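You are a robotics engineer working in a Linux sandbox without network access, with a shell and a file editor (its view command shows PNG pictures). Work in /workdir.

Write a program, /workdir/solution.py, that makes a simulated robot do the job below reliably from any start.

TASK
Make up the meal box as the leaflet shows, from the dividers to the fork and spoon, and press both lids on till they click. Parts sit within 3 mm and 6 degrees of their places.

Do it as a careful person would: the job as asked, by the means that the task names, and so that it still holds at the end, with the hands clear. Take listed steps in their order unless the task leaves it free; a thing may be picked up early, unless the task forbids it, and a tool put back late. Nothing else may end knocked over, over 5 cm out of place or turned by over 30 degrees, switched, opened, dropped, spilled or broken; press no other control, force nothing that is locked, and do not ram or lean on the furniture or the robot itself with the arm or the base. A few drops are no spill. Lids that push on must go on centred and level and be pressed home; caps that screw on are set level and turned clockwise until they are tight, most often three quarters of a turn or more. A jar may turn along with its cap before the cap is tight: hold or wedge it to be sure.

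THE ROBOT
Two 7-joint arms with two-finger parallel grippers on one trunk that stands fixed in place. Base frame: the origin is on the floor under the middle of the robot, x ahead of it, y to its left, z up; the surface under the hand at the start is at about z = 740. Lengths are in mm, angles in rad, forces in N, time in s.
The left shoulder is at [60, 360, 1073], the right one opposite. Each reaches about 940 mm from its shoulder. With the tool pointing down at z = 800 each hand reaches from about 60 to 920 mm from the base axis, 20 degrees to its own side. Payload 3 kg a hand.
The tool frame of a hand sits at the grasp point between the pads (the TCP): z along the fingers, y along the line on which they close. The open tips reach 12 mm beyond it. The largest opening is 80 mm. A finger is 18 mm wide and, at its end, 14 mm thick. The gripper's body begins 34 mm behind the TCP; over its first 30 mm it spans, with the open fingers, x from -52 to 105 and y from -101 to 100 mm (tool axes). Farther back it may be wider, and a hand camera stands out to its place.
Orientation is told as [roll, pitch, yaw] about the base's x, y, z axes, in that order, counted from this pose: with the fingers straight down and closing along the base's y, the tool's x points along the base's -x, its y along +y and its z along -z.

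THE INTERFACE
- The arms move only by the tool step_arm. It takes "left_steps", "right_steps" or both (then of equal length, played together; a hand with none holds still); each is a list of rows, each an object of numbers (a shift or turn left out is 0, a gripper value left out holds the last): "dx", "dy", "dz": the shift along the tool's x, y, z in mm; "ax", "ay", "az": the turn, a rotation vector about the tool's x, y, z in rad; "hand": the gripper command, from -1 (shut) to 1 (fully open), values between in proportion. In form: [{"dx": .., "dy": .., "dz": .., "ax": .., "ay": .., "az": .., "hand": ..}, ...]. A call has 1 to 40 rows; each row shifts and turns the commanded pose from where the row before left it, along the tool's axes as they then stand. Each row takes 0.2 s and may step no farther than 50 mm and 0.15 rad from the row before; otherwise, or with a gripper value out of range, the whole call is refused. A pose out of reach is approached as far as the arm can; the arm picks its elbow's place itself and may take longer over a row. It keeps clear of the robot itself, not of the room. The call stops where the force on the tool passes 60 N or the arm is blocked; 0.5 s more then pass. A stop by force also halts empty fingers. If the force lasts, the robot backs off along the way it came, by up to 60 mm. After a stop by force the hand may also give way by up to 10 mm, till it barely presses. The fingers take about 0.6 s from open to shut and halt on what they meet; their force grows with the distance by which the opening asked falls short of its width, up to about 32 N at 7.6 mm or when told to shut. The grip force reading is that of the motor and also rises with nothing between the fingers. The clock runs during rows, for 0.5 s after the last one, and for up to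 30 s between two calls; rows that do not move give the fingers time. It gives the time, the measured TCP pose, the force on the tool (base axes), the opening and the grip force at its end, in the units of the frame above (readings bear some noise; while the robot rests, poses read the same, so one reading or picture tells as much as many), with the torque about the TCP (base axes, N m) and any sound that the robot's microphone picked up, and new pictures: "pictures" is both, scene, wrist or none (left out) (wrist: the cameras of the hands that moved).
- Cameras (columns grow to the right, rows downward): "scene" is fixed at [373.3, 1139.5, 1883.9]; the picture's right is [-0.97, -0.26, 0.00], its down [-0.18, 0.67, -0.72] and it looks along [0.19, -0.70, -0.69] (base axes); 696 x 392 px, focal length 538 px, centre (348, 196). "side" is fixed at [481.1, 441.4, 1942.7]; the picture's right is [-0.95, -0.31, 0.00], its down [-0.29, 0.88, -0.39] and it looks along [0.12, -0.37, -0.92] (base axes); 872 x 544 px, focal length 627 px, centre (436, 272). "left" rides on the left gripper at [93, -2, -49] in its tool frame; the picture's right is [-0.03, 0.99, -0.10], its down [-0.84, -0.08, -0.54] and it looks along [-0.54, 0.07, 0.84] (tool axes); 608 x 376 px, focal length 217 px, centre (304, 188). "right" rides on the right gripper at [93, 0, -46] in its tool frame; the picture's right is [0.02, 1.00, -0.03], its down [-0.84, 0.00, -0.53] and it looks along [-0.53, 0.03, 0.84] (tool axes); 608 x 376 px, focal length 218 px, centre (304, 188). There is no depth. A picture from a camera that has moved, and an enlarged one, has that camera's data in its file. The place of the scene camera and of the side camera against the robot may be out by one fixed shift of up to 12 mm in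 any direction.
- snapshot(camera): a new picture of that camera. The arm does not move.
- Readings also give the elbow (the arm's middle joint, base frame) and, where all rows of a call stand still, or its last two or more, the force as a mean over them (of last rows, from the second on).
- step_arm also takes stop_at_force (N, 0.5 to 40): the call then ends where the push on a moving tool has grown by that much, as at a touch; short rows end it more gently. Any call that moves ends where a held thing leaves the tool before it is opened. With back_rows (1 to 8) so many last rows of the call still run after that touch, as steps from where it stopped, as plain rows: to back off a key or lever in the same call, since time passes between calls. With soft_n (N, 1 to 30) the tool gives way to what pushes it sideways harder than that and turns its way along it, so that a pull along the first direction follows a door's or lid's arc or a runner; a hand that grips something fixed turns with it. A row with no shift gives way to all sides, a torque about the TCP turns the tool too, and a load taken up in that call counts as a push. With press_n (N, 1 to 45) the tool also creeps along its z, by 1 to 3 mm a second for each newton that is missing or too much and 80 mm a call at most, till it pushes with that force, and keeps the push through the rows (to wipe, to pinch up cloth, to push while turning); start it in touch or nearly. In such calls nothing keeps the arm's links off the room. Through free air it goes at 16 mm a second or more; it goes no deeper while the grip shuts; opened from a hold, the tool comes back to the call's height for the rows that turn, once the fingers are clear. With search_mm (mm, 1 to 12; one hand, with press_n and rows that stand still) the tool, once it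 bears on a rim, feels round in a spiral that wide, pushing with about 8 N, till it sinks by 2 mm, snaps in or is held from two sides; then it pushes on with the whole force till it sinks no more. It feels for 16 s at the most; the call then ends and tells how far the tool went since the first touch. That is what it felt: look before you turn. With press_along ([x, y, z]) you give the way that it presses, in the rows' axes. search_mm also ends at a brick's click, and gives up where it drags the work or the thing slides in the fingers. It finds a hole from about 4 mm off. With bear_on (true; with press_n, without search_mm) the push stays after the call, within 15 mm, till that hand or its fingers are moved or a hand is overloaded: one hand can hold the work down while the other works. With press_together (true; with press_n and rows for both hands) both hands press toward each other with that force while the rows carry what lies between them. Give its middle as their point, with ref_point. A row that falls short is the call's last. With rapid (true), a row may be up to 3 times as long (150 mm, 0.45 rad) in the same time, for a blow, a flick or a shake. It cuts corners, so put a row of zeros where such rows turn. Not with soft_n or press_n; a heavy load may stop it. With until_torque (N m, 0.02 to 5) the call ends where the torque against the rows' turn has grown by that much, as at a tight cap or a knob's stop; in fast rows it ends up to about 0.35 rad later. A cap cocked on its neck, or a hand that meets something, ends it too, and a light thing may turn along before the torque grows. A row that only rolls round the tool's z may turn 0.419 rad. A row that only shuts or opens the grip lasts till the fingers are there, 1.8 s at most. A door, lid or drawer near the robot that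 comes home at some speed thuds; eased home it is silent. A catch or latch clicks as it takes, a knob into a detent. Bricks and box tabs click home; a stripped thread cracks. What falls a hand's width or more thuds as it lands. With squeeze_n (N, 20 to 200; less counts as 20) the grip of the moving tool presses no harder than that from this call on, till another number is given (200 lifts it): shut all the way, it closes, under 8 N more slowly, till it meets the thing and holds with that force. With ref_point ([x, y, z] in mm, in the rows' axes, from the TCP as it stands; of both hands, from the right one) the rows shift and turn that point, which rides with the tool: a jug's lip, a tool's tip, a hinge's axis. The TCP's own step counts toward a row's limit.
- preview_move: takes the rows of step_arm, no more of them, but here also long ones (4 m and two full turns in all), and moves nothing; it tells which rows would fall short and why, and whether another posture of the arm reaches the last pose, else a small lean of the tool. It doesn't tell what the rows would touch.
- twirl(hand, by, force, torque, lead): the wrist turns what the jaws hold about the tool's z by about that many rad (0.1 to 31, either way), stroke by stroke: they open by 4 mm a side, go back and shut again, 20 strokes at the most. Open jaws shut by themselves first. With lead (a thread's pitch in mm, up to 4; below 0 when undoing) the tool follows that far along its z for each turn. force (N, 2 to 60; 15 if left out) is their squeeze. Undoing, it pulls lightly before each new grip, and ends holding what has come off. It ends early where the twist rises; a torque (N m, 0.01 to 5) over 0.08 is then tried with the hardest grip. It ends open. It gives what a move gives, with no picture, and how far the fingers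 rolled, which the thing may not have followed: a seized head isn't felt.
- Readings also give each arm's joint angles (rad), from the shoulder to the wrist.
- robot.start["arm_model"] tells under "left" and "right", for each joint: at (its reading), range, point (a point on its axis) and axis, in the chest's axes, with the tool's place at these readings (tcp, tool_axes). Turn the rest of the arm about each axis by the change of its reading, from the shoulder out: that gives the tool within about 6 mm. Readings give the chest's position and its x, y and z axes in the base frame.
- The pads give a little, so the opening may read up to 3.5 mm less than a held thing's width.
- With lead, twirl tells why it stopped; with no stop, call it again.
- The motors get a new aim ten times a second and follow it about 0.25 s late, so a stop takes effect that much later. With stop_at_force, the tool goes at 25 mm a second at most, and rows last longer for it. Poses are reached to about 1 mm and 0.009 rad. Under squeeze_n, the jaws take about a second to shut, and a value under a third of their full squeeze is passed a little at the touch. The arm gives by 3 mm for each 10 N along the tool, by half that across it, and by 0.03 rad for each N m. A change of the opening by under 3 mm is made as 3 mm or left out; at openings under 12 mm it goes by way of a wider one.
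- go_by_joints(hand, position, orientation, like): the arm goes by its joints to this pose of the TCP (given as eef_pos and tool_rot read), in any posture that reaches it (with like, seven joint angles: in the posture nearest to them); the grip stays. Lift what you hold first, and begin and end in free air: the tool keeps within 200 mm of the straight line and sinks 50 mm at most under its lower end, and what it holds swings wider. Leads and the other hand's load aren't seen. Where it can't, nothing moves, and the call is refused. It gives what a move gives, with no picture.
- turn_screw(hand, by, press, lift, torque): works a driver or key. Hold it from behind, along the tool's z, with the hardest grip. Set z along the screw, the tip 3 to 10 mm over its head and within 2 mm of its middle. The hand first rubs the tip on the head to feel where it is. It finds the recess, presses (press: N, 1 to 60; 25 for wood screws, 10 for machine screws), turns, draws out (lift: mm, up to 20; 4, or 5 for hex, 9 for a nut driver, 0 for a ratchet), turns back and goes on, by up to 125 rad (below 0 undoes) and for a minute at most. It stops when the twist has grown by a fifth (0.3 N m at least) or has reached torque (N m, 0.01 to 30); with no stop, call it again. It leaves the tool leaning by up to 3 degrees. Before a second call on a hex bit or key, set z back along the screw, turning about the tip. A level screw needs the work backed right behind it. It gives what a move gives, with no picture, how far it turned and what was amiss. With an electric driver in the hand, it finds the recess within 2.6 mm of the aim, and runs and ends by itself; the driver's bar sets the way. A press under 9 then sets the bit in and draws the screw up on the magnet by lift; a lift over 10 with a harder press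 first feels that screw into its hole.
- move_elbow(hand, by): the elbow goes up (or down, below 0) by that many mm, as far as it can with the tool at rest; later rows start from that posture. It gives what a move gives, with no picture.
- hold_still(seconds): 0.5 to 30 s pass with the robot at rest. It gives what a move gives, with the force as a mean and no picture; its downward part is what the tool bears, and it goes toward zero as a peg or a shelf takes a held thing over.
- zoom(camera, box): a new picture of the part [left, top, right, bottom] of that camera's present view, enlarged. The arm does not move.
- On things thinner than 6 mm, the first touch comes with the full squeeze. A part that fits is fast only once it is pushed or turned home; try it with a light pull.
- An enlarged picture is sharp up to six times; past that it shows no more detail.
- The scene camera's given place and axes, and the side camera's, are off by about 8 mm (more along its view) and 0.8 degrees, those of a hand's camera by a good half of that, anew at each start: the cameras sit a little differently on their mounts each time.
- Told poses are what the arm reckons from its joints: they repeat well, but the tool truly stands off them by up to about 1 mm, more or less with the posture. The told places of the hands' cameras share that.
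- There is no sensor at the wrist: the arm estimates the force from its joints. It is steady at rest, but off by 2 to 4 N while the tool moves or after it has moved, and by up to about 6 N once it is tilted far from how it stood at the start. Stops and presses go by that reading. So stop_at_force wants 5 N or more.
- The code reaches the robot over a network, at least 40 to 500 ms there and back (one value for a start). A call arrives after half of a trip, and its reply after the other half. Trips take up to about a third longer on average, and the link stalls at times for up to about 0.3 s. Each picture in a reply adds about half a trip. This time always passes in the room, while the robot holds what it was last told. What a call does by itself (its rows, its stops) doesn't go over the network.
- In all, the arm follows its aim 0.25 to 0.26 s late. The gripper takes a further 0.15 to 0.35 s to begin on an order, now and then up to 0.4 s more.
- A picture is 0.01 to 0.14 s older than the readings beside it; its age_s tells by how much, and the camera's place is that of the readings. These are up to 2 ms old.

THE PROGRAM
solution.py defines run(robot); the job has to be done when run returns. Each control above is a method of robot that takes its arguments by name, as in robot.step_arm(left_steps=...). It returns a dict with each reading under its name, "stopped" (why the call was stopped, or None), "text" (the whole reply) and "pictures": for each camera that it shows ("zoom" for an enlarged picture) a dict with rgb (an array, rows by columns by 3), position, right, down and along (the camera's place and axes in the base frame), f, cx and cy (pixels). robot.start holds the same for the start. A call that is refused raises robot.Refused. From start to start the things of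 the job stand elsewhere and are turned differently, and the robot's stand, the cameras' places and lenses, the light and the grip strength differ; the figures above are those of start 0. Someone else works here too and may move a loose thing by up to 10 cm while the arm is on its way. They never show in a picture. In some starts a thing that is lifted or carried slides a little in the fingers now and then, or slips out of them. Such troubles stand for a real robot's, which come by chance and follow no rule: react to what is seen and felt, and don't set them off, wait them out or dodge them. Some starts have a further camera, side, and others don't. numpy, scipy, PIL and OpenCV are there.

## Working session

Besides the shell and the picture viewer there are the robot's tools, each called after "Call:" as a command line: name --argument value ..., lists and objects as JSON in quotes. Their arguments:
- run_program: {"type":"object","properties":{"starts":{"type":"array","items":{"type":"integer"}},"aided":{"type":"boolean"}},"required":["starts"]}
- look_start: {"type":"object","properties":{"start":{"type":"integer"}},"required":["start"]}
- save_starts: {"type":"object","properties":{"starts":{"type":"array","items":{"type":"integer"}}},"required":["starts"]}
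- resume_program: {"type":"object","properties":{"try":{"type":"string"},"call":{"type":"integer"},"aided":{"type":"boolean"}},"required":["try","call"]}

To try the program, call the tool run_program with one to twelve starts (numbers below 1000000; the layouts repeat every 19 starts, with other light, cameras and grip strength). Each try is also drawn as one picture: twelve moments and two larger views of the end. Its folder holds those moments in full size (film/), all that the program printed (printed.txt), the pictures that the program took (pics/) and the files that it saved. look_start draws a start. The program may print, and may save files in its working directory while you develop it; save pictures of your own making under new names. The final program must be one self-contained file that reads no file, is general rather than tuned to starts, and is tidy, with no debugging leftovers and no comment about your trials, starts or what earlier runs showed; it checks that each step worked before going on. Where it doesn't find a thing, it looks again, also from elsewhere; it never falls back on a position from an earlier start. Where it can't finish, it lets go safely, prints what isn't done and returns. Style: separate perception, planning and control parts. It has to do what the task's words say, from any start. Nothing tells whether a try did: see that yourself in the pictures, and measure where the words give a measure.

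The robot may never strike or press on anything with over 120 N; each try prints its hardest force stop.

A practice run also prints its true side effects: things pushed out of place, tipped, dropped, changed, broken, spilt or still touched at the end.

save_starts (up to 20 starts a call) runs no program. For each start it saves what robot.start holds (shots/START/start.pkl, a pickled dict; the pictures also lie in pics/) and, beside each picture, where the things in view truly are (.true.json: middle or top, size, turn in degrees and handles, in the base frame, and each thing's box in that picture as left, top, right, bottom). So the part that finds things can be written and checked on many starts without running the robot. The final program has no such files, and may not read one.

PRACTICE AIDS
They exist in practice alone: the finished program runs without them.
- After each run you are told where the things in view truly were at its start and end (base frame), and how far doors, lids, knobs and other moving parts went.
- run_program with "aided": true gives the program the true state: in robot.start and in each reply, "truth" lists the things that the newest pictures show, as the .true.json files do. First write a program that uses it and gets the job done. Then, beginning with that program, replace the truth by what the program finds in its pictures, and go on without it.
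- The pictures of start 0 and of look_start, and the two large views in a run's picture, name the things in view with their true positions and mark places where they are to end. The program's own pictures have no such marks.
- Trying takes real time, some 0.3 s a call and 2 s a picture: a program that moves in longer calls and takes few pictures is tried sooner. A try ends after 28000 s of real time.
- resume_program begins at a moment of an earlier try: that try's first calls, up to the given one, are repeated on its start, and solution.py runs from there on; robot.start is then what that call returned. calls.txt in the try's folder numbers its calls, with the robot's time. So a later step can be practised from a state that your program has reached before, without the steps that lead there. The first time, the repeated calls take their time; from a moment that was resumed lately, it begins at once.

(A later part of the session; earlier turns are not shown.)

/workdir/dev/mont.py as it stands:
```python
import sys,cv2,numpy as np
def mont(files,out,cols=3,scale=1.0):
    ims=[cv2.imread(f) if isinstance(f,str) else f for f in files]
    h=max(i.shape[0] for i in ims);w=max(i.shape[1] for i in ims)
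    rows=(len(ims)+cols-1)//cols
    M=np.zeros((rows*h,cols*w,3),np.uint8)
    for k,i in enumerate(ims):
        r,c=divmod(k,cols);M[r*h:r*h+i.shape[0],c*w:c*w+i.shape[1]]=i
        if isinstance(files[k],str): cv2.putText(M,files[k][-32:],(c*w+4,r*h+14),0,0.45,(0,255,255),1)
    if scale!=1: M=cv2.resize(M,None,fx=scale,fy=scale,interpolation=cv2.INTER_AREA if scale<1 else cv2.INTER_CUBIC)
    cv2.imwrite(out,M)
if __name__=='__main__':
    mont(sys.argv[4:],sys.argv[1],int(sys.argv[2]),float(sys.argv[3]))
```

```bash
cd /workdir && cat src/30_planning.py
```

```text
# ======================================================================================
# Planning: reach, clearance, grips, routes and viewpoints
# ======================================================================================

@dataclass(eq=False)
class Reach:
    """What an arm can reach, from where its shoulder is; side is 1 for the left arm and -1 for the right."""
    shoulder: np.ndarray
    side: int

    def slack(self, poses):
        """The reserve of stretch (mm) or of wrist roll (a like measure) at these tool poses; below 0: none."""
        local = np.einsum("...ji,...j->...i", poses[..., :3, :3], self.shoulder - poses[..., :3, 3]) + WRIST * Z
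        x, y, z = np.moveaxis(local, -1, 0)
        stretch = 714 - np.hypot(np.hypot(x, y) - 88, z)
        return np.minimum(stretch, 100 * (2.7 - np.abs(wrap(np.arctan2(y, x) + self.side * np.pi / 4))))

    def split(self, pose):
        """A tool pose as place, yaw (unwrapped within the wrist's range) and lean in the yawed frame."""
        lean = swing(-Z, pose[:3, 2])
        middle = bearing(pose[:3, 3] - self.shoulder) - self.side * np.pi / 4
        yaw = middle + wrap(bearing((turn(-lean) @ pose @ TOOL_DOWN)[:3, 0]) - middle)
        return np.r_[pose[:3, 3], yaw, apply(turn(-Z * yaw), lean)]

    def line(self, start, goal, stride=45.0):
        """Tool poses in even steps from start (left out) to goal."""
        a, b = self.split(start), self.split(goal)
        count = int(np.ceil(max(norm((b - a)[:3]) / stride, norm((b - a)[3:]) / 0.13, 1)))
        return [tool_pose(*(a + (b - a) * t)[:6]) for t in np.arange(1, count + 1) / count]


def tool_pose(x, y, z, yaw=0.0, roll=0.0, pitch=0.0):
    return shift(x, y, z) @ turn(Z * yaw) @ turn((roll, pitch, 0)) @ TOOL_DOWN


@functools.lru_cache(maxsize=64)
def hand_skin(gap):
    return np.vstack([thing.skin for thing in hand_things(None, gap)])


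def fingertips(tool, gap):
    return apply(tool, grid([0], (-(gap + FINGER_Y) / 2, (gap + FINGER_Y) / 2), [TIP]))


def clearance(world, points, apart_from=(), limit=10.0, ground_weight=1.0):
    """How near the points (base frame) come to the table and to the things on it, up to a limit."""
    least = min(limit, ground_weight * (points[:, 2] - world.ground(points)).min())
    low = points[points[:, 2] < world.table + 95 + limit]
    for thing in world.things:
        if not thing.holder and thing not in apart_from:
            local = apply(inv(thing.frame()), points if thing.kind is LEAFLET else low)
            least = min(least, thing.scale * thing.kind.body.distance(local, limit))
    return least


# ---- Grips ---------------------------------------------------------------------------

@dataclass(eq=False)
class Grip:
    tool: np.ndarray            # the tool's pose in the thing's frame as the fingers close
    settled: np.ndarray         # the same once the thing has come to lie flat against the pads
    width: float
    cost: float
    gap: float = 0.0            # how far the fingers stay apart, if they are not to squeeze

    @property
    def roll(self):
        return tilt(inv(self.tool) @ self.settled)


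def from_above(poses):
    return poses[..., 2, 2] < -0.55


def pinches(scale, spots, yaws, pitches, rolls=(0.0,), flip=0.0):
    """Grips from above at spots (x, y, height of the fingertips, width, cost), for all these turns of the tool.

    A tool that leans along its closing line tips the thing as it shuts, so it is set to tip it about its foot.
    With flip, all this applies to the thing as it lies after that turn about its x.
    """
    found = []
    for (x, y, tips, width, cost), yaw, pitch, roll in itertools.product(spots, yaws, pitches, rolls):
        height = scale * tips + TIP * np.cos(pitch) + 7 * abs(np.sin(pitch)) + 14 * abs(np.sin(roll))
        foot = turn(-X * flip) @ shift(scale * x, scale * y, 4.5) @ turn(Z * yaw)
        tool = tool_pose(0, 0, height - 4.5, pitch=pitch)
        found.append(Grip(foot @ turn(X * roll) @ tool, foot @ tool, scale * width,
                          cost + 8 * abs(pitch) + 20 * abs(roll) + 100 * roll ** 2))
    return found


def rib_grips(scale):
    """Grips on a pair of the long divider's ribs: these let the tool lean across it while a board's slot holds it."""
    found = []
    for x, side, way, lean in itertools.product((RIB_X, -RIB_X), (1, -1), (1, -1), np.arange(2, 8) / 10):
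        y = side * (1.4 + (4.3 + 4.5 * np.cos(lean) + 8.2 * np.sin(lean)) / scale)
        found += pinches(scale, [(x, y, 10, 10, 4)], [way * np.pi / 2], [side * way * lean])
    return found


def cradles(scale, yaws):
    """Holds that spare the thin pot: the fingers stop just short of its narrow foot, and it wedges as they rise."""
    found = pinches(scale, [(0, 0, 1.5, 2 * POT_R, 0)], yaws, both_ways(0.12))
    return [replace(grip, gap=grip.width + 0.2 - 2 * POT_TAPER * (scale * POT_Z - grip.tool[2, 3] + PAD_TOP))
            for grip in found]


def both_ways(*values):
    return [0.0] + [sign * value for value in values for sign in (1, -1)]


@functools.lru_cache(maxsize=None)
def grips(kind, scale):
    """All the ways to hold a kind, cheapest first."""
    along, across = (0, np.pi), (np.pi / 2, -np.pi / 2)
    if kind in DIVIDERS:
        spots = [(x, 0, tips, 2.8, abs(x) / 20 + extra) for tips, extra in ((12, 0), (15.5, 3))
                 for x in (both_ways(10, 50, 68) if kind is LONG else both_ways(14, 28))]
        found = pinches(scale, spots, along, both_ways(0.15, 0.3, 0.45, 0.6), both_ways(0.07, 0.14, 0.22, 0.3, 0.4))
        for side in (1, -1):
            spots = [(x, -side * DIVIDER_Z / 2, -3.5 if kind is LONG else -2, DIVIDER_Z, abs(x) / 20)
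                     for x in (both_ways(12, 50, 70) if kind is LONG else both_ways(25, 38))]
            found += pinches(scale, spots, along, both_ways(0.15, 0.3, 0.45), flip=side * np.pi / 2)
            ribs = [(x, -side * DIVIDER_Z / 2, 1, 10, 4) for x in (RIB_X, -RIB_X) if kind is LONG]
            found += pinches(scale, ribs, across, both_ways(*np.arange(1, 9) / 10), flip=side * np.pi / 2)
    elif kind in (RICE, STEW):
        spots = [(0, y, 30.5, 2 * TUB_X, abs(y) / 3) for y in both_ways(10, 20)]
        found = pinches(scale, spots, across, both_ways(0.12, 0.25))
    elif kind is POT:
        found = pinches(scale, [(0, 0, 16, 2 * POT_R, 20), (0, 0, 22, 2 * POT_R, 22)], ROUND_ABOUT, both_ways(0.12, 0.25))
        found += cradles(scale, ROUND_ABOUT)
    elif kind is CAP:
        found = pinches(scale, [(0, 0, 3, 2 * CAP_R, 0), (0, 0, 5.5, 2 * CAP_R, 3)], ROUND_ABOUT, both_ways(0.12, 0.25))
    elif kind in CUTLERY:
        spots = [(x, 0, middle - 5.5 + less, width, cost + 1.5 * less) for less in (0, 2)
                 for x, middle, width, cost in ((6, 9.8, 7.5, 0), (-4, 9.7, 8.4, 1), (-14, 8.7, 9.4, 2),
                                                (-30, 6.7, 11.3, 6), (-46, 5.5, 12.6, 8))]
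        found = pinches(scale, spots, along, both_ways(0.15, 0.3, 0.45), both_ways(0.15))
        spots = [(-58, 0, -8.5, 13.3, 1), (-46, 0, -9.5, 12.6, 0), (-30, 0, -10.5, 11.3, 3)]
        found += pinches(scale, spots, along, both_ways(0.15, 0.3, 0.45, 0.6), flip=np.pi)
    elif kind is LID:
        spots = [(x, 0, 39, 2 * HANDLE_Y, abs(x) / 2.5) for x in both_ways(8, 16)]
        found = pinches(scale, spots, along, both_ways(*np.arange(1, 9) / 10), both_ways(0.08, 0.16))
    else:
        sides = [(x, side * (BOX_Y - WALL / 2), 8, WALL, abs(x) / 20) for side in (1, -1) for x in both_ways(55)]
        ends = [(side * (BOX_X - WALL / 2), y, 8, WALL, abs(y) / 20) for side in (1, -1) for y in (8, 45, -45)]
        found = pinches(scale, sides, along, both_ways(0.2, 0.4)) + pinches(scale, ends, across, both_ways(0.2, 0.4))
    return sorted(found, key=lambda grip: grip.cost)


HOPELESS = 60.0     # the cost from which on a pose is of no use


def release_gap(width):
    """How far to open from a hold; from a narrow one the fingers would swing wider on their way to a smaller gap."""
    return max(16.5, width + 4.5)


def backed_off(pose, distance):
    return pose @ shift(z=-distance)


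def likenesses(kind):
    """The turns after which a kind looks the same."""
    count = kind.folds or 24
    return [turn(Z * 2 * np.pi * k / count) for k in range(count)]


def strain(slack):
    """A cost that grows as an arm's reserve runs out."""
    return np.where(slack < 0, np.inf, 0.15 * np.maximum(20 - slack, 0))


def crowding(room):
    return 0.7 * max(6 - room, 0) + 3 * max(1.5 - room, 0)


def work_slack(reach, poses):
    """The arm's least reserve at work poses and on the way up from them."""
    return np.minimum.reduce([reach.slack(p) for p in (poses, raised(poses, 50), backed_off(poses, 35))])


@dataclass(eq=False)
class Pick:
    hand: str
    grip: Grip
    pose: np.ndarray
    opening: float
    cost: float


def snagging(world, pose, opening):
    """A cost for bringing the fingertips down near where they have met something before."""
    return sum(12 * ramp(norm((tip - snag)[:2]), 40, 10) for tip in fingertips(pose, opening) for snag in world.snags
               if tip[2] < snag[2] + 1)


def picks(world, reaches, thing, spread=8.0):
    """The best ways to take hold of a thing where it lies, for each hand."""
    choice = grips(thing.kind, thing.scale)
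    if thing.kind is LONG and world.ground(apply(thing.frame(), grid((-RIB_X, RIB_X), (-5, 5), [0]))).min() > world.table:
        choice = choice + rib_grips(thing.scale)
    poses = thing.pose @ np.array([grip.tool for grip in choice])
    sunk = max(0.0, world.ground(thing.skin).min() - thing.skin[:, 2].min())

    def room_at(pose, gap):
        return clearance(world, apply(raised(pose, sunk + 0.5), hand_skin(round(gap))), [thing], ground_weight=3)

    found = []
    for hand, reach in reaches.items():
        costs = np.array([grip.cost for grip in choice]) + strain(work_slack(reach, poses))
        costs[~from_above(poses)] = np.inf
        best = HOPELESS
        for index in np.argsort(costs, kind="stable")[:600]:
            if costs[index] > best + spread:
                break
            grip, pose = choice[index], poses[index]
            options = []
            for play, extra in ((12, 0), (6, 2)):
                opening = round(min(80, grip.width + play + 40 * grip.roll))
                room = min(room_at(pose, opening), room_at(backed_off(pose, 15), opening), room_at(pose, grip.width) + 1)
                options.append((costs[index] + extra + crowding(room), room, opening))
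                if room > 2:
                    break
            cost, room, opening = min(options)
            snags = snagging(world, pose, opening)
            if room > -1.5 and snags < 40:
                found.append(Pick(hand, grip, pose, opening, cost + snags))
                best = min(best, cost + snags)
    return found


def placing(world, reach, thing, hold, width, goal):
    """The cheapest way to set a thing, with the tool at hold in its frame, down at goal: cost and the thing's pose."""
    options = [(np.inf, goal)]
    for like in likenesses(thing.kind):
        pose = goal @ like @ hold
        cost = float(strain(work_slack(reach, pose)))
        if cost < min(cost for cost, _ in options) + 1 and from_above(pose):
            cost += crowding(clearance(world, apply(pose, hand_skin(round(width))), [thing]))
            options.append((cost + 0.2 * abs(reach.split(pose)[3]), goal @ like))
    return min(options, key=lambda option: option[0])


def hands_apart(change, gap, opening):
    """How near the hands come as one moves in to this change from the other's tool, and the other draws back."""
    poses = change, backed_off(change, 25), shift(z=25) @ change
    skin = np.vstack([apply(pose, hand_skin(round(opening))[::2]) for pose in poses])
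    return min(part.kind.body.distance(apply(inv(part.pose), skin), 15) for part in hand_things(None, gap))


def plan_meeting(world, giver, taker, change):
    """Cost and pose for the giving tool, high between the arms, with the taking tool at this change from it."""
    wrist_to_wrist = apply(change, -WRIST * Z) + WRIST * Z
    facing = turn(swing(wrist_to_wrist / norm(wrist_to_wrist), taker.side * Y))
    place = at_height(shift(*((giver.shoulder + taker.shoulder) / 2 + 450 * X)), world.table + 270)
    poses = np.array([place @ turn(Y * angle) @ facing for angle in ROUND_ABOUT])
    costs = sum(strain(reach.slack(tools) - 90) + 4 * (1 - tools[:, :3, 2] @ (0.3, 0, -0.95)) + 0.5 * (1 + tools[:, 0, 0])
                for reach, tools in ((giver, poses), (taker, poses @ change)))
    return costs.min(), poses[costs.argmin()]


def plan_hand_over(world, giver, taker, thing, hold, width, goal):
    """How to pass a thing, held with the tool at hold in its frame, on its way to goal: cost, new grip, giver's pose."""
    best = HOPELESS, None, None
    for grip in grips(thing.kind, thing.scale):
        if grip.roll > 0.01 or not from_above(grip.tool) or grip.cost > best[0]:
            continue
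        change = inv(hold) @ grip.tool
        room = hands_apart(change, width + 12, min(80, grip.width + 16))
        if room > 6:
            cost, pose = plan_meeting(world, giver, taker, change)
            cost += grip.cost + 15 - room
            if cost < best[0]:
                passing_back = np.inf if from_above(hold) else HOPELESS / 2
                cost += min(placing(world, taker, thing, grip.tool, grip.width, goal)[0], passing_back)
                best = min(best, (cost, grip, pose), key=lambda option: option[0])
    return best


def plan_transfer(world, reaches, thing, goal):
    """The best pick from which the thing can be set down at goal, by the same hand if possible; or None."""
    options = sorted(picks(world, reaches, thing), key=lambda pick: pick.cost)
    best, best_cost, known = None, 1.5 * HOPELESS, {}
    for pick in options:
        if pick.cost > best_cost:
            break
        hold = pick.grip.settled
        key = pick.hand, tuple(hold[2].round(2) if not thing.kind.folds else hold.round(2).ravel())
        if key not in known:
            known[key] = placing(world, reaches[pick.hand], thing, hold, pick.grip.width, goal)[0]
        cost = pick.cost + known[key] + 0.2 * abs(reaches[pick.hand].split(pick.pose)[3])
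        if cost < best_cost and known[key] < HOPELESS:
            best, best_cost = pick, cost
    if best or thing.kind not in DIVIDERS + CUTLERY:
        return best
    for pick in options[:16]:
        giver, taker = sorted(reaches.values(), key=lambda reach: reach is not reaches[pick.hand])
        cost, grip, _ = plan_hand_over(world, giver, taker, thing, pick.grip.settled, pick.grip.width, goal)
        if grip and pick.cost + cost < best_cost:
            best, best_cost = pick, pick.cost + cost
    return best


def plan_drag(world, reaches, thing):
    """The least shift along its surface after which a flat thing can be picked up with ease; or None."""
    best, best_cost, before, skin = None, HOPELESS, thing.pose, thing.skin + 3 * Z
    for distance, heading in itertools.product((25, 50, 75, 110), ROUND_ABOUT[::2]):
        way = distance * apply(turn(Z * heading), X)
        swept = np.vstack([skin + share * way for share in np.linspace(8 / distance, 1, 6)])
        if distance / 10 < best_cost and world.top[world.cells(swept)].all() and clearance(world, swept, [thing]) > 0:
            thing.pose = shift(*way) @ before
            cost = distance / 10 + min((pick.cost for pick in picks(world, reaches, thing, 0)), default=np.inf)
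            thing.pose = before
            if cost < best_cost:
                best, best_cost = shift(*way), cost
    return best


def plan_station(world, reaches, seats):
    """Where the box should stand so that each part (a key of seats) can be brought to its seat in it."""
    box = world.box
    free = world.top & (1 - world.boards)
    for thing in world.things:
        if thing is not box and not world.in_box(thing):
            corners = np.c_[world.cells(apply(thing.frame(), thing.kind.body.corners))[::-1]]
            cv2.fillConvexPoly(free, cv2.convexHull(corners.astype(np.int32)), 0)
    space = world.GRAIN * cv2.distanceTransform(free, cv2.DIST_L2, 5)
    rim = world.scale * np.vstack([border(BOX_X, BOX_Y, 0, 9), oblong(BOX_X, BOX_Y, 6, 0)])
    moves = grid(np.arange(-260, 61, 10), np.arange(-160, 161, 10), [0])
    stations, costs = [box.pose[None]], [[0.0]]
    for angle in np.arange(-18, 18) * np.pi / 18:
        pose = box.pose @ turn(Z * angle)
        room = space[world.cells(apply(pose, rim) + moves[:, None])].min(1)
        fits = room > 8
        stations.append(np.array([shift(*move) @ pose for move in moves[fits]]).reshape(-1, 4, 4))
        costs.append(2 + 0.3 * abs(angle) + 0.004 * norm(moves[fits], axis=1) + 0.25 * np.maximum(30 - room[fits], 0))
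    stations, costs = np.concatenate(stations), np.concatenate(costs)

    def effort(thing, seat):
        least = np.full(len(stations), 100.0)
        options = sorted(picks(world, reaches, thing), key=lambda pick: pick.cost)
        firsts = {pick.hand: pick for pick in reversed(options)}.values()
        plain = [grip for grip in grips(thing.kind, thing.scale) if from_above(grip.tool)][:24]
        likes = likenesses(thing.kind) if thing.kind.folds else [np.eye(4)]
        if not thing.kind.folds:
            options = [replace(pick, grip=grip) for pick in firsts for grip in plain if abs(grip.tool[0, 0]) > 0.99]
        elif options and not from_above(options[0].grip.tool):
            options = [replace(pick, hand=hand, grip=grip)
                       for grip in plain for pick in firsts for hand in reaches if hand != pick.hand]
        for pick, like in itertools.product(options[:40], likes):
            slack = work_slack(reaches[pick.hand], stations @ (seat @ like @ pick.grip.settled))
            least = np.minimum(least, pick.cost + strain(slack - 4))
        return least

    costs[1:] += effort(box, np.eye(4))[1:]
    for thing, seat in seats.items():
        costs += effort(thing, seat)
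    return stations[costs.argmin()]


# ---- Routes and viewpoints -----------------------------------------------------------

SAG = 16.0      # how far a load may slide down in the fingers unnoticed


def plan_route(world, reach, start, goal, gap, load=None):
    """Tool poses from start to goal that keep hand and load clear of the things, as low and direct as may be."""
    skin = hand_skin(round(gap))[::3]
    if load:
        skin = np.vstack([skin, load.skin, load.skin - SAG * start[2, :3]])
    wanted = min([10.0] + [clearance(world, apply(pose, skin)) - 0.5 for pose in (start, goal)])
    reserve = min(0.0, reach.slack(start), reach.slack(goal)) - 1
    a, b = reach.split(start), reach.split(goal)
    inward = (a + b) / 2
    inward[:2] += 0.2 * (reach.shoulder - inward[:3])[:2]
    best, best_room = None, -np.inf
    for rise in (0, 20, 50, 100):
        for vias in ([], [np.r_[a[:3], b[3:]]], [np.r_[b[:3], a[3:]]], [np.r_[inward[:3], a[3:]], np.r_[inward[:3], b[3:]]]):
            stops = [start] + [at_height(tool_pose(*v[:6]), max(a[2], b[2]) + rise) for v in [a] + vias + [b]] + [goal]
            for legs in ([start, goal], stops) if not rise and not vias else [stops]:
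                poses = [p for here, there in zip(legs, legs[1:]) for p in reach.line(here, there, 15)]
                room = min(0.0, reach.slack(np.array(poses)).min() - reserve) * 10
                room += min(clearance(world, apply(pose, skin)) for pose in poses)
                if room >= wanted:
                    return legs[1:]
                if room > best_room:
                    best, best_room = legs[1:], room
    return best


def sight_share(world, eye, thing):
    """The share of a lying thing's upper half that nothing hides from the eye."""
    points = thing.skin[thing.skin[:, 2] >= thing.middle[2]][::7]
    hidden = np.zeros(len(points), bool)
    for other in world.things:
        if other is not thing and not other.holder and norm(other.middle - thing.middle) < other.radius + thing.radius + 50:
            to_other = inv(other.frame())
            hidden |= (other.kind.opaque or other.kind.body).hides(apply(to_other, eye), apply(to_other, points), -1.0)
    return 1 - hidden.mean()


def plan_viewpoints(world, reach, mount, thing, yaw):
    """Two tool poses, near this yaw, from which the hand's camera sees a thing (and the box it is in) from two sides."""
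    subject = world.box if world.in_box(thing) else thing
    height = max(165.0, 1.7 * subject.radius)
    options = []
    for change, ahead, aside, lean in itertools.product(both_ways(0.7, 1.4, 2.1, 2.8), (0.4, 0.7),
                                                        both_ways(0.3, 0.6, 0.9), (0, 0.3)):
        heading = turn(Z * (yaw + change))
        eye = subject.middle + height * apply(heading, (-ahead, aside, 1))
        outward = (eye - reach.shoulder) * (1, 1, 0)
        pose = turn(lean * np.cross(outward, Z) / norm(outward)) @ heading @ TOOL_DOWN
        pose = shift(*(eye - (pose @ mount.pose)[:3, 3])) @ pose
        x, y, z = apply(inv(pose @ mount.pose), subject.middle)
        if reach.slack(pose) > 0 and abs(x) < 0.8 * z and -0.5 * z < y < 0.15 * z:
            if clearance(world, apply(pose, hand_skin(80)[::9]), limit=25) > 20:
                cost = 0.5 * abs(reach.split(pose)[3] - yaw) + ahead + 0.3 * abs(aside) + 2 * lean
                sight = apply(inv(thing.pose), eye)
                options.append((cost + 5 * (1 - sight_share(world, eye, thing)), pose, np.arctan2(sight[1], sight[2]), eye))

    def merit(pair):
        (cost_a, _, side_a, eye_a), (cost_b, _, side_b, eye_b) = pair
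        spread = norm(eye_a - eye_b) / height
        if thing.kind in (*DIVIDERS, *CUTLERY, LID):
            spread = abs(wrap(side_a - side_b))
        return 6 * min(spread, 1.0) - cost_a - cost_b

    options = sorted(options, key=lambda option: option[0])[:70]
    return [option[1] for option in max(itertools.combinations(options, 2), key=merit, default=())]


def plan_watch(world, reach, mount, worker, tool, target):
    """A pose from which the idle hand's camera sees, from the side, what the working hand holds; or None."""
    arm_line = np.linspace(tool[:3, 3] - WRIST * tool[:3, 2], worker.shoulder, 12)[:, :2]
    busy = apply(tool, hand_skin(80)[::25])
    best, best_cost = None, np.inf
    for heading, distance in itertools.product(ROUND_ABOUT, (340, 400)):
        sight = apply(turn(Z * heading), X)
        pose = aimed_pose(mount, target, distance, heading, 0.6)
        own = apply(pose, hand_skin(80)[::25])
        own_line = np.linspace(pose[:3, 3] - WRIST * pose[:3, 2], reach.shoulder, 12)[:, :2]
        apart = min(cdist(own[:, :2], busy[:, :2]).min() - 60, cdist(np.vstack([own[:, :2], own_line]), arm_line).min() - 190)
        cost = distance / 300 + 3 * abs(abs(sight @ tool[:3, 0]) - 0.65)
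        if cost < best_cost and apart > 0 and reach.slack(pose) > 5 and norm(own_line[0] - own_line[-1]) > 280:
            if clearance(world, own, limit=30) > 25:
                best, best_cost = pose, cost
    return best


def aimed_pose(mount, target, distance, heading, steepness):
    """The tool pose that has the camera look at a target from this distance and direction."""
    sight = apply(turn(Z * heading) @ turn(Y * steepness), X)
    pose = tool_pose(0, 0, 0, heading, pitch=steepness - 1.1)
    return shift(*(target - distance * sight - (pose @ mount.pose)[:3, 3])) @ pose


def plan_round(world, reach, mount, target, sights, lowest):
    """Tool poses that look at a target from several distances and headings, each as steeply as the arm can."""
    poses = []
    for distance, heading in sights:
        for share, steepness in itertools.product((1, 0.7, 0.4, 0.1), (1.25, 1.1, 0.95, 0.8)):
            pose = aimed_pose(mount, target, distance, bearing(target - reach.shoulder) + share * heading, steepness)
            if (reach.slack(pose) > 0 and pose[2, 3] > world.table + lowest
                    and clearance(world, apply(pose, hand_skin(80)), limit=30) > 25):
                poses.append(pose)
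                break
    return poses


def plan_calibration(world, reach, mount):
    return plan_round(world, reach, mount, world.box.middle, ((250, -reach.side), (320, 0), (250, reach.side)), 120)


def plan_overlook(world, reach, mount, point):
    target = np.r_[point[:2], world.table + 20]
    return plan_round(world, reach, mount, target, ((260, -1.8 * reach.side), (260, 0), (260, 1.4 * reach.side)), 120)


def with_finger_room(world, thing, width, goal):
    """Where to let go of a held part: beside and over its goal, just enough for the fingers to open freely."""
    shut, opened = (apply(inv(thing.pose), hand_skin(round(gap))) for gap in (width, release_gap(width) + 2))
    if thing.kind is POT:
        return raised(goal, max(0, thing.scale * (RING_Z - FLOOR) + 1.5 - opened[:, 2].min()))
    if thing.kind not in CUTLERY:
        return goal

    def cost(offset):
        _, y, z = offset
        rooms = [clearance(world, apply(goal @ shift(*offset), skin), limit=limit)
                 for skin, limit in ((shut, 2.0), (opened, 0.8))]
        return abs(y) / 4 + z / 2 - 10 * sum(rooms)

    return goal @ shift(*min(grid([0], both_ways(*np.arange(0.5, 9.1, 0.5)), np.arange(2.5, 9)), key=cost))


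def bearing_spots(thing):
    """The points of a thing (nominal size) by which fingertips can slide it as it lies without tipping it, best first."""
    (_, on_side, upright), half_length = thing.pose[2, :3], thing.kind.body.high[0]
    if thing.kind in CUTLERY:
        return [(10 - half_length, 0, 4.5), (48, 0, 3)] if upright > 0 else [(6, 0, 7), (48, 0, 0.5), (-25, 0, 4.5)]
    if thing.kind in DIVIDERS and abs(on_side) > 0.7:
        return [(x, 1.4 * np.sign(on_side), DIVIDER_Z / 2) for x in both_ways(half_length - 15)]
    if thing.kind is LID:
        return sorted(border(70, 62, COVER_Z, 3), key=lambda point: apply(thing.frame(), point)[0])[:2]
    return []


def plan_poke(world, reach, thing, spots, yaws, now, change=np.eye(4)):
    """Cost and tool pose, turned little from now, for setting the shut fingertips on a spot and making a change there."""
    best_cost, best = np.inf, None
    for (rank, spot), pitch, yaw in itertools.product(enumerate(spots), both_ways(*np.arange(1, 7) * 0.15), yaws):
        pose = tool_pose(*apply(thing.frame(), spot) + TIP_R * Z, yaw, pitch=pitch)
        pose = pose @ shift(x=4.5 * np.sign(pose[2, 0].round(3)), z=TIP_R - TIP)
        cost = (6 * rank + strain(work_slack(reach, pose)) + 10 * abs(pitch)
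                + 0.3 * abs(reach.split(pose)[3] - reach.split(now)[3]))
        if cost < best_cost:
            skin = apply(raised(pose, -3), hand_skin(0))
            cost += crowding(clearance(world, np.vstack([skin, apply(change, skin)]), [thing]))
            if cost < best_cost:
                best_cost, best = cost, pose
    return best_cost, best
```

```bash
cd /workdir && cat dev/lib.py dev/redo.py dev/show.py dev/raw.py | head -220; cat dev/trace.py
```

```text
"""loads src/*.py into this namespace, plus helpers for the old datasets"""
import glob,sys,pickle,time,json,os
os.environ['OMP_NUM_THREADS']='1'
for _f in sorted(glob.glob('/workdir/src/*.py')): exec(compile(open(_f).read(),_f,'exec'))
sys.path.insert(0,'/workdir/dev')
from mont import mont
np.set_printoptions(precision=2,suppress=True,linewidth=170)
cv2.setNumThreads(1)
NAMES={'meal box':BOX,'long divider':LONG,'short divider':SHORT,'short divider2':SHORT,'rice tub':RICE,'stew tub':STEW,'sauce pot':POT,'sauce pot lid':CAP,'takeaway fork':FORK,'takeaway spoon':SPOON,'meal box lid':LID,'meal box leaflet':LEAFLET}
DIRS=sorted(glob.glob('/workdir/runs/00[56]_*'),key=lambda s:int(s.split('start')[1]))
def campose(c):
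    T=shift(*c['position']); U,_,V=np.linalg.svd(np.stack([c['right'],c['down'],c['along']],1)); T[:3,:3]=U@V; return T
def tpose(t): return shift(*t['centre'])@turn(Z*np.radians(t['yaw']))@shift(z=-t['size'][2]/2)
def old(d,cal=True):
    L=pickle.load(open(d+'/log.pkl','rb')); mounts={}; x=pickle.load(open('/workdir/dev/ba1.pkl','rb')); key='../runs/'+d.split('/')[-1]
    for h in('left','right'):
        Ms=[inv(l['tcp'])@campose(l['pic']) for l in L if l['hand']==h]
        mounts[h]=Mount(Ms[0]@nudge(np.median([difference(Ms[0],M) for M in Ms],0)))
        if cal: mounts[h].error=x[key,h].copy()
    vs=[]
    for l in L:
        c=l['pic']; tools={k:v[0] for k,v in l['tcps'].items()}; tools[l['hand']]=campose(c)@inv(mounts[l['hand']].told)
        v=View(c['rgb'],c['f'],np.array([c['cx'],c['cy']])-.5,l['hand'],mounts[l['hand']],tools,{k:v[1] for k,v in l['tcps'].items()}); v.tag=l['tag']; v.truth=l['truth']; vs.append(v)
    return vs,mounts,truths(vs[:8]),x[key,'s'][0]
def truths(vs):
    th={}
    for v in vs:
        for t in v.truth:
            k=t['name']
            if k=='short divider' and k in th and norm(np.subtract(th[k]['centre'],t['centre']))>10: k+='2'
            th[k]=t
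    return th
def draw(v,things,others=(),k=1,g=.7):
    im=(255*(v.rgb[...,::-1]/255.)**g).astype(np.uint8); im=cv2.resize(im,None,fx=k,fy=k,interpolation=cv2.INTER_CUBIC)
    for t in things:
        m=match(v,t,others,.7)
        for a,h in zip(v.pixels(m.points),m.hits): cv2.circle(im,tuple(np.round(((a+.5)*k-.5)*16).astype(int)),14,(0,255,255) if h else (255,0,255),-1,cv2.LINE_AA,4)
    return im[::-1,::-1].copy()
KINDS={k.name:k for k in NAMES.values()}
def mkworld(things,bare,boards):
    w=World(740); w.things=[Thing(KINDS[t[0]],*t[1:]) for t in things]; w.box=w.things[0]; w.table=w.box.pose[2,3]; w.scale=w.box.scale; w.top=bare; w.boards=boards; return w
def oldworlds():
    r={**pickle.load(open('/workdir/dev/id0.pkl','rb')),**pickle.load(open('/workdir/dev/id1.pkl','rb'))}
    return {int(d.split('start')[1]):mkworld(r[d][0],*r[d][2:]) for d in DIRS if d in r}
def topview(w,extra=(),label=''):
    im=np.zeros(w.top.shape+(3,),np.uint8); im[w.top>0]=170; im[w.boards>0]=(60,110,150)
    for t,c in [(t,(0,0,255)) for t in w.things if not t.holder]+[(t,(255,0,0)) for t in extra]:
        for p in t.kind.body.pieces: cv2.polylines(im,[cv2.convexHull(np.c_[w.cells(apply(t.frame(),p))[::-1]].astype(np.int32))],True,c)
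    im=im[::-1,::-1].copy(); cv2.putText(im,str(label),(5,20),0,.7,(0,255,255),2); return im
class Trace:
    def __init__(s,d):
        if not d.startswith('/'): d='/workdir/runs/'+d
        s.d=d; s.__dict__.update(pickle.load(open(d+'/trace.pkl','rb'))); s.mounts={h:Mount(m) for h,m in s.told.items()}
        s.files=dict(zip(sorted(s.views),sorted([f for f in glob.glob(d+'/pics/*.png') if '/000_' not in f],key=lambda f:int(os.path.basename(f).split('_')[0]))))
        for h,m in s.ev[-1]['mounts'].items(): s.mounts[h].error=m
    def view(s,n):
        f,c,h,tools,gaps,truth=s.views[n]; v=View(cv2.imread(s.files[n])[...,::-1].copy(),f,c,h,s.mounts[h],tools,gaps); v.n=n; v.truth=truth; return v
    def event(s,i,when='before'):
        e=s.ev[i]; w=mkworld(e[when],s.top,s.boards) if e[when] else World(740)
        if w.box: w.seated=[w.things[k] for k in e['seated']] if 'seated' in e else [t for k,t in enumerate(w.things) if w.in_box(t) and t.kind in(LONG,RICE,STEW,POT) and ('thing',k)!=e['args'][0] and (i+1>=len(s.ev) or s.ev[i+1]['args'][0]!=('thing',k))]
        dec={'thing':lambda k:w.things[k],'view':s.view,'views':lambda l:[s.view(n) for n in l],'kind':KINDS.get,'raw':lambda x:x}
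        return w,[dec[k](x) for k,x in e['args']]
    def pics(s,i,when='after'):
        w,a=s.event(i,when); vs=[v for x in a for v in (x if isinstance(x,list) else [x]) if isinstance(v,View)]
        ts=[t for t in a if isinstance(t,Thing)] or w.things
        return [draw(v,ts,w.things) for v in vs]
"""redo.py RUN:EVENT... or RUNGLOB:name[:kind] - repeats perception events with the present code"""
from lib import *
import lib
ims=[]; Q=[]; _f=lib.fit
def f2(l,v,*a,**k):
    r=_f(l,v,*a,**k); Q.append(' '.join(t.kind.name[:5]+':'+','.join(f"{100*h/max(n,1):.0f}/{n:.0f}" for h,n in x) for t,x in r.items())); return r
lib.fit=f2
def recal(t):
    if os.path.exists(t.d+'/recal.pkl'):
        r=pickle.load(open(t.d+'/recal.pkl','rb')); r=r if isinstance(r,dict) else r[0]
        for h in t.mounts: t.mounts[h].error=r[h]
for a in sys.argv[1:]:
  d,*es=a.split(':')
  for dd in sorted(glob.glob('/workdir/runs/'+d.replace('_','_start'))):
    t=Trace(dd); recal(t); ids=map(int,es) if es[0].isdigit() else [i for i,e in enumerate(t.ev) if e['name']==es[0] and (len(es)<2 or es[1] in (e['before'][e['args'][0][1]][0] if e['args'][0][0]=='thing' else e['args'][0][1]))]
    for i in ids:
        w,x=t.event(i); e=t.ev[i]; r=getattr(w,e['name'])(*x); w2,x2=t.event(i,'after')
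        print(dd[-9:],i,e['name'],(r[:3,3]-x2[1].pose[:3,3]).round(1) if isinstance(r,np.ndarray) else r if not isinstance(r,(list,Thing)) else '',*[f"{p.kind.name} vs run {(np.r_[p.middle-q.middle,difference(q.pose,p.pose)[3:]*57]).round(1).tolist()}" for p,q in zip(x,x2) if isinstance(p,Thing)],Q[-1])
        if es[0].isdigit(): ims+=[draw(v,[p for p in x if isinstance(p,Thing)],w.things) for y in x for v in (y if isinstance(y,list) else [y]) if isinstance(v,View)]
if ims: mont(ims,'/workdir/view/a.png',4 if len(ims)>6 else 2 if len(ims)<5 else 3,0.75)
from lib import *
ims=[]
for a in sys.argv[2:]:
    d,*es=a.split(':'); t=Trace(d.replace('_','_start'))
    for e in es: ims+=t.pics(int(e))
mont(ims,'/workdir/view/a.png',4 if len(ims)>6 else 2 if len(ims)<5 else 3,float(sys.argv[1]))
from lib import *
ims=[]
for a in sys.argv[3:]:
    d,*es=a.split(':'); t=Trace(d.replace('_','_start'))
    for e in es:
        if e[0]=='f': ims+=glob.glob(f'{t.d}/film/{int(e[1:]):02d}_*')
        elif e[0]=='E': ims+=[draw(v,[]) for x in t.event(int(e[1:]))[1] for v in (x if isinstance(x,list) else [x]) if isinstance(v,View)]
        else: ims.append(draw(t.view(int(e)),[]))
mont(ims,'/workdir/view/a.png',int(sys.argv[1]),float(sys.argv[2]))
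# ---- dev only ----
import re, pickle, sys, time, traceback
np.set_printoptions(precision=1, suppress=True, linewidth=200)
LAST = []; EV = []; VIEWS = []; JOB = []
class Spy:
    def __init__(s, r): s._r = r; s.n = 0; s.start = r.start; s.Refused = r.Refused; s.last = r.start; s.truth = None
    def __getattr__(s, name):
        def call(**k):
            s.n += 1
            r = getattr(s._r, name)(**k)
            if 'truth' in r and r['truth']: s.truth = r['truth']
            if 't' in r and 'left_eef_pos' in r: s.last = r
            if name == 'step_arm':
                h = 'left' if 'left_steps' in k else 'right'
                opt = {a: b for a, b in k.items() if not a.endswith('_steps') and a != 'press_along'}
                extra = {a: b for a, b in r.items() if a not in s.start and a != 'truth' and 'mean' not in a and 'joints allow' not in a and 'as much as was asked' not in str(b) and not a.startswith('stop')}
                if opt or r['stopped'] or extra:
                    print(f"   #{s.n} {h[0]}", *[f"{a[:5]}{b:.0f}" for a, b in opt.items()], f"z{r[h+'_eef_pos'][2]} F{np.array(r[h+'_wrist_force']).round().astype(int)} g{r[h+'_finger_gap']}", 'touch' if 'as much as was asked' in str(r['stopped']) else (r['stopped'] or ''), extra or '')
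            return r
        return call
def state(w): return [(t.kind.name, t.pose.copy(), t.scale, t.holder) for t in w.things]
def short(a):
    if isinstance(a, Thing): return f"{a.kind.name}{a.middle if not a.holder else '(held)'}"
    if isinstance(a, Arm): return a.name
    if isinstance(a, Pick): return f"pick {a.hand} {a.grip.tool[:3,3]} z{a.grip.tool[:3,2].round(2).tolist()} open {a.opening} cost {a.cost:.1f}"
    if isinstance(a, (bool, np.bool_, str)): return str(a)
    if isinstance(a, float): return f"{a:.2f}"
    if isinstance(a, list) and a and isinstance(a[0], Thing): return str([short(t) for t in a])
    return ''
QS = []
_fit = fit
def fit(leeways, views, *a, **k):
    r = _fit(leeways, views, *a, **k)
    QS.append(' '.join(t.kind.name[:5] + ':' + ','.join(f"{100*h/max(n,1):.0f}/{n:.0f}" for h, n in v) for t, v in list(r.items())[:2]))
    return r
_view = Driver.view
def view(self, arm, pic):
    v = _view(self, arm, pic); v.n = self.robot.n; v.truth = self.robot.truth; VIEWS.append(v); return v
Driver.view = view
def spy_world(name):
    f = getattr(World, name)
    def g(w, *a, **k):
        before = state(w); QS.clear(); t0 = time.process_time()
        enc = [('thing', w.things.index(x)) if isinstance(x, Thing) else ('view', x.n) if isinstance(x, View) else ('views', [v.n for v in x]) if isinstance(x, list) and x and isinstance(x[0], View) else ('kind', x.name) if isinstance(x, Kind) else ('raw', x if isinstance(x, (tuple, np.ndarray, float, int)) else None) for x in a]
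        r = f(w, *a, **k)
        EV.append(dict(name=name, seated=[w.things.index(t) for t in w.seated], args=enc, before=before, after=state(w), mounts={h: m.mount.error.copy() for h, m in JOB[0].arms.items()}))
        ch = ' '.join(f"d{difference(before[i][1], w.things[i].pose) * [1,1,1,57,57,57]}" for kk, i in enc if kk == 'thing')
        print(f"  E{len(EV)-1} {name}", *filter(None, map(short, a)), '->', short(r), ch, '|', ' '.join(QS) if name in ('missing', 'clings') else (QS[-1] if QS and name.startswith(('measure', 'match')) else ''))
        return r
    setattr(World, name, g)
for _n in [n for n in vars(World) if n.startswith(('find', 'measure', 'calib', 'refind', 'missing', 'identify', 'match_up', 'clings'))]: spy_world(_n)
def spy_job(name):
    f = getattr(Job, name)
    def g(j, *a, **k):
        if name not in ('misfit', 'lower'): print(f"#{j.driver.robot.n} {name}", *filter(None, map(short, a)))
        r = f(j, *a, **k)
        if name == 'lower': print('   lowered to', round(r, 1), difference(a[1], a[0].tool) * [1,1,1,57,57,57])
        if name == 'misfit' and norm(r[0]) < 30 and LAST != [str(r)]: LAST[:] = [str(r)]; print('MISFIT', a[0].kind.name, r[0], r[1] * 57.3)
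        return r
    setattr(Job, name, g)
_pt = plan_transfer
def plan_transfer(*a):
    r = _pt(*a); print('  ', short(r)); return r
for _n in ('search', 'misfit', 'take', 'put', 'lower', 'press_on', 'slide', 'hand_over', 'set_down', 'check_cutlery'):
    if hasattr(Job, _n): spy_job(_n)
_ut = Driver.unwind
def ut(d, arm):
    j = arm.joints; s = arm.stuck; _ut(d, arm); print('   JOINTS', arm.name, 'STUCK' * s, np.array(j), np.array(arm.joints))
Driver.unwind = ut
_init = Job.__init__
def init(j, robot): _init(j, robot); JOB.append(j)
Job.__init__ = init
def verdict(j, spy):
    out = []
    for t in j.world.seated:
        if t.kind in (FORK, SPOON): out.append(f"{t.kind.name[0]}{j.misfit(t)[0][:2]}")
    for v in VIEWS[::-1]:
        T = {t['name']: t for t in v.truth or []}
        if all(k in T for k in ('meal box', 'takeaway fork', 'takeaway spoon')):
            b = T['meal box']; B = inv(shift(*b['centre']) @ turn(Z * np.radians(b['yaw'])))
            out += ['true'] + [str((apply(B, T[k]['centre']) - Y * y * j.world.scale)[:2]) for k, y in (('takeaway fork', -35), ('takeaway spoon', -68))]
            break
    return ' '.join(out) + f" clicks {len(j.caught)} slides {[n for t, n in j.touches.items() if t.kind in (FORK, SPOON)]}"
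_run = run
def run(robot):
    spy = Spy(robot)
    try: _run(spy)
    except Exception: print(traceback.format_exc()[-1500:])
    j = JOB[0]
    try: print('END', verdict(j, spy))
    except Exception: print(traceback.format_exc()[-500:])
    print('END t', spy.last['t'], 'calls', spy.n, 'views', len(VIEWS), 'cpu', round(time.process_time()))
    pickle.dump(dict(ev=EV, views={v.n: (v.focal, v.centre, v.hand, v.tools, v.gaps, v.truth) for v in VIEWS}, told={h: a.mount.told for h, a in j.arms.items()}, top=j.world.top, boards=j.world.boards, final=state(j.world)), open('trace.pkl', 'wb'))
    LOGF.close(); _print('\n'.join(KEY))
_print = print; LOGF = open('trace.txt', 'w'); KEY = []
def print(*a):
    s = ' '.join(map(str, a)); s = s[:4] + re.sub(r'(?<=[ \[]) +', '', s[4:]); _print(s, file=LOGF, flush=True)
    if s.startswith(('While', 'Trying', 'Not done', 'END', 'Traceback')) and s[-200:].replace('Trying again: ', '') not in KEY: KEY.append(s[-200:].replace('Trying again: ', ''))
```

```bash
cd /workdir && grep -n "E1[6-9]\|E2[0-4]" runs/030_start51/trace.txt | cut -c1-260
```

```text
24:  E16 clings box[681.2 -44.6 759.8] -> False d[0. -0. 0. 0. 0. -0.] | box:39/206 box:17/209 box:14/184
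25:  E17 measure box[681.3 -45.3 758.6] -> True d[-0.9 0.1 0. -0. 0. -0.1] | box:85/262,100/321
26:  E18 measure long divider[890.3 309.4 765. ] -> True d[1. -0.4 -0.6 0.1 -0.3 -0.1] | long :96/220,86/211
29:  E19 missing long divider[890.3 309.4 765. ] -> d[0. 0. 0. -0. 0. -0.] | long :92/119 short:93/94 short:62/29 sauce:83/64
33:  E20 measure_load long divider(held) -> True d[2.4 -0.6 3.1 -0.1 0.5 -0.6] | long :91/104,98/229,70/44,69/58
34:  E21 match_up long divider(held) box[681. -43.9 758.6] -> d[-3.7 0.1 -2.4 -0.6 0.4 0.4] d[0. 0. 0. -0. -0. -0.] | long :92/102,98/230,100/48,100/63 box:70/267,99/167,94/270,97/229
40:  E22 measure_load long divider(held) -> True d[4.1 -0.2 2.5 0.5 -0.4 -0.4] | long :78/60,95/213
41:  E23 measure_load long divider(held) -> True d[-0.8 0.1 -0.5 0.1 0.1 0.1] | long :95/102,98/223,66/44,71/63
42:  E24 match_up long divider(held) box[681.3 -44. 758.6] -> d[-3.6 0.1 -2.1 -0.4 0.3 0.3] d[0. -0. 0. 0. -0. -0.] | long :95/103,96/225,96/48,100/67 box:70/267,97/172,94/274,98/229
430:  E160 measure_load long divider(held) -> True d[3.8 -0.1 2.4 0.5 -0.4 -0.3] | long :83/60,94/214
431:  E161 measure_load long divider(held) -> True d[-0. 0.1 0. 0.1 -0. 0. ] | long :91/108,96/218,74/46,81/64
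432:  E162 match_up long divider(held) box[700.9 -48.8 758.6] -> d[-3.4 0.3 -2.3 -0.1 0.3 0.4] d[0. 0. 0. 0. 0. -0.] | long :93/107,97/220,96/51,100/74 box:99/276,99/163,79/262,96/226
438:  E163 measure_load long divider(held) -> True d[3.7 -0.3 2.9 0.1 -0.4 -0.4] | long :86/56,96/214
441:  E164 measure_load long divider(held) -> True d[-0.2 -0. -0.7 0. 0.2 -0. ] | long :92/107,97/221,72/46,79/66
442:  E165 match_up long divider(held) box[698. -46.1 758.6] -> d[-3.6 0.1 -2.4 -0.4 0.3 0.4] d[0. 0. 0. 0. 0. 0.] | long :93/107,98/220,94/51,100/73 box:94/274,99/157,91/263,99/229
448:  E166 measure_load long divider(held) -> True d[3.6 -0.2 2.5 0.3 -0.5 -0.4] | long :84/61,94/216
449:  E167 measure_load long divider(held) -> True d[-0.2 0.1 -0.2 0.1 0.1 0. ] | long :94/109,98/219,76/46,80/64
450:  E168 match_up long divider(held) box[699. -49.9 758.6] -> d[-3.2 0.1 -2.4 -0.4 0.4 0.4] d[0. 0. -0. -0. 0. 0.] | long :93/109,97/223,94/52,100/73 box:99/278,99/163,79/261,85/227
456:  E169 measure_load long divider(held) -> True d[3.6 -0.3 2.8 0.3 -0.5 -0.4] | long :83/54,97/216
457:  E170 measure_load long divider(held) -> True d[-0.4 0.1 -0.5 0.1 0.1 0.1] | long :96/104,97/219,76/46,82/65
458:  E171 match_up long divider(held) box[699.6 -48.7 758.6] -> d[-3.3 0.1 -2.3 -0.4 0.3 0.4] d[0. 0. 0. 0. 0. -0.] | long :96/104,97/221,90/51,100/73 box:100/272,100/157,75/260,96/226
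464:  E172 measure_load long divider(held) -> True d[3.6 -0.3 2.5 0.3 -0.4 -0.4] | long :87/53,96/215
465:  E173 measure_load long divider(held) -> True d[-0.2 0.1 -0.2 0.1 0.1 0.1] | long :93/107,97/220,74/46,82/65
466:  E174 match_up long divider(held) box[699.9 -48.8 758.6] -> d[-3.4 0.1 -2.2 -0.4 0.3 0.4] d[0. 0. 0. -0. -0. 0.] | long :95/103,97/222,94/51,100/72 box:99/273,99/159,76/263,96/226
472:  E175 measure_load long divider(held) -> True d[3.6 -0.2 2.6 0.4 -0.5 -0.4] | long :84/55,97/211
475:  E176 measure_load long divider(held) -> True d[-0.5 0.1 0. 0. 0.2 0. ] | long :95/102,97/217,80/46,79/66
476:  E177 match_up long divider(held) box[699.3 -46.5 758.6] -> d[-3.3 0.1 -2.3 -0.3 0.3 0.3] d[0. 0. -0. 0. -0. -0.] | long :96/103,97/217,100/50,100/73 box:94/274,99/158,88/264,99/228
482:  E178 measure_load long divider(held) -> True d[3.7 -0.3 2.6 0.2 -0.4 -0.4] | long :83/60,95/213
483:  E179 measure_load long divider(held) -> True d[-0.1 0.1 -0.3 0.1 0. 0. ] | long :94/106,97/221,76/46,80/64
484:  E180 match_up long divider(held) box[699.8 -47.4 758.6] -> d[-3.4 0.2 -2.6 -0.4 0.4 0.4] d[0. 0. 0. 0. 0. -0.] | long :93/106,96/222,96/52,100/73 box:96/275,100/156,90/263,99/224
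490:  E181 measure_load long divider(held) -> True d[3.3 -0.2 2.9 0.4 -0.3 -0.4] | long :84/58,96/212
491:  E182 measure_load long divider(held) -> True d[0. 0. -0.1 0.1 0. 0. ] | long :96/102,97/220,76/46,79/66
492:  E183 match_up long divider(held) box[699.5 -47. 758.6] -> d[-3.5 0.1 -2.5 -0.3 0.3 0.4] d[0. 0. 0. 0. 0. 0.] | long :93/104,98/221,94/51,100/73 box:95/275,100/155,90/262,99/226
498:  E184 measure_load long divider(held) -> True d[3.4 -0.3 2.5 0.2 -0.4 -0.4] | long :83/58,96/210
499:  E185 measure_load long divider(held) -> True d[0.1 0.1 0.2 0.1 -0. 0. ] | long :93/108,97/223,76/45,80/64
500:  E186 match_up long divider(held) box[701.1 -46.5 758.6] -> d[-3.5 0.2 -2.5 -0.4 0.4 0.4] d[-0. -0. 0. -0. 0. 0.] | long :95/103,98/220,90/51,100/73 box:94/275,99/158,92/253,99/226
506:  E187 measure_load long divider(held) -> True d[3.6 -0.2 2.5 0.4 -0.4 -0.4] | long :83/60,94/212
509:  E188 measure_load long divider(held) -> True d[-0.1 -0. -0.2 0. 0.1 -0. ] | long :92/108,97/217,74/46,80/64
510:  E189 match_up long divider(held) box[700.6 -46.6 758.6] -> d[-3.5 0.1 -2.4 -0.4 0.3 0.4] d[-0. -0. 0. -0. -0. -0.] | long :92/107,97/218,94/50,100/71 box:88/276,100/150,91/257,99/224
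516:  E190 measure_load long divider(held) -> True d[3.5 -0.2 2.5 0.4 -0.4 -0.4] | long :87/60,95/216
517:  E191 measure_load long divider(held) -> True d[0. 0.1 -0.1 0.1 -0. 0. ] | long :94/108,97/220,74/46,80/64
518:  E192 match_up long divider(held) box[702.5 -48.2 758.6] -> d[-3.5 0.2 -2.3 -0.3 0.3 0.4] d[0. -0. 0. 0. -0. -0.] | long :93/107,97/218,94/51,100/73 box:94/276,99/159,89/264,99/225
524:  E193 measure_load long divider(held) -> True d[3.7 -0.2 2.7 0.3 -0.4 -0.3] | long :84/57,96/213
525:  E194 measure_load long divider(held) -> True d[-0.4 0. -0.4 0. 0.1 0. ] | long :94/108,98/217,77/48,81/67
526:  E195 match_up long divider(held) box[701.3 -47. 758.6] -> d[-3.4 0.1 -2.4 -0.3 0.3 0.3] d[0. 0. 0. -0. 0. 0.] | long :92/106,98/218,96/50,100/74 box:92/276,99/162,91/262,99/225
532:  E196 measure_load long divider(held) -> True d[3.9 -0.2 2.7 0.3 -0.4 -0.4] | long :85/61,95/215
533:  E197 measure_load long divider(held) -> True d[-0.3 0. -0.2 -0. 0.2 0. ] | long :93/108,99/217,74/46,80/66
534:  E198 match_up long divider(held) box[701.2 -48.8 758.6] -> d[-3.5 0.2 -2.5 -0.3 0.4 0.4] d[0. 0. 0. -0. -0. 0.] | long :93/107,98/218,94/52,100/75 box:96/279,99/160,91/264,99/224
540:  E199 measure_load long divider(held) -> True d[3.5 -0.3 2.5 0.1 -0.4 -0.4] | long :83/54,96/212
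543:  E200 measure_load long divider(held) -> True d[0.1 0.1 -0.2 0.2 -0. 0. ] | long :92/108,97/221,74/46,82/65
544:  E201 match_up long divider(held) box[701.6 -47.3 758.6] -> d[-3.6 0.1 -2.3 -0.4 0.3 0.3] d[0. 0. 0. 0. -0. 0.] | long :91/106,97/220,90/51,100/73 box:92/275,99/161,93/257,99/223
550:  E202 measure_load long divider(held) -> True d[3.9 -0.2 2.5 0.4 -0.5 -0.4] | long :83/60,97/214
551:  E203 measure_load long divider(held) -> True d[-0.1 0. 0. 0. 0. -0. ] | long :93/108,98/219,76/46,81/64
552:  E204 match_up long divider(held) box[701.5 -47.3 758.6] -> d[-3.7 0.1 -2.4 -0.3 0.3 0.3] d[0. 0. 0. -0. 0. -0.] | long :91/110,97/220,96/51,100/73 box:97/278,100/161,90/263,99/224
558:  E205 measure_load long divider(held) -> True d[3.5 -0.1 2.5 0.3 -0.2 -0.3] | long :81/57,96/215
559:  E206 measure_load long divider(held) -> True d[-0.1 0. -0.2 0. 0. -0. ] | long :90/110,97/220,76/46,80/64
560:  E207 match_up long divider(held) box[701.2 -47.2 758.6] -> d[-3.5 0. -2.5 -0.3 0.3 0.3] d[0. 0. 0. -0. -0. -0.] | long :94/109,97/219,96/52,100/72 box:91/276,100/161,92/260,99/226
566:  E208 measure_load long divider(held) -> True d[4. -0.3 2.9 0.2 -0.5 -0.4] | long :81/58,95/212
567:  E209 measure_load long divider(held) -> True d[-0.3 0.1 -0.2 0. 0.1 0.1] | long :94/107,99/218,76/45,81/63
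568:  E210 match_up long divider(held) box[702.6 -48.3 758.6] -> d[-3.7 0.1 -2.4 -0.4 0.3 0.4] d[-0. -0. 0. -0. 0. 0.] | long :93/109,97/218,90/50,100/72 box:97/278,99/163,89/265,99/226
574:  E211 measure_load long divider(held) -> True d[3.9 -0.2 2.7 0.4 -0.4 -0.4] | long :84/55,96/212
580:  E212 clings long divider[890.4 313.1 772.5] -> False d[0. -0. -0. -0. -0. 0.] | long :13/168 long :7/144 long :6/145
```

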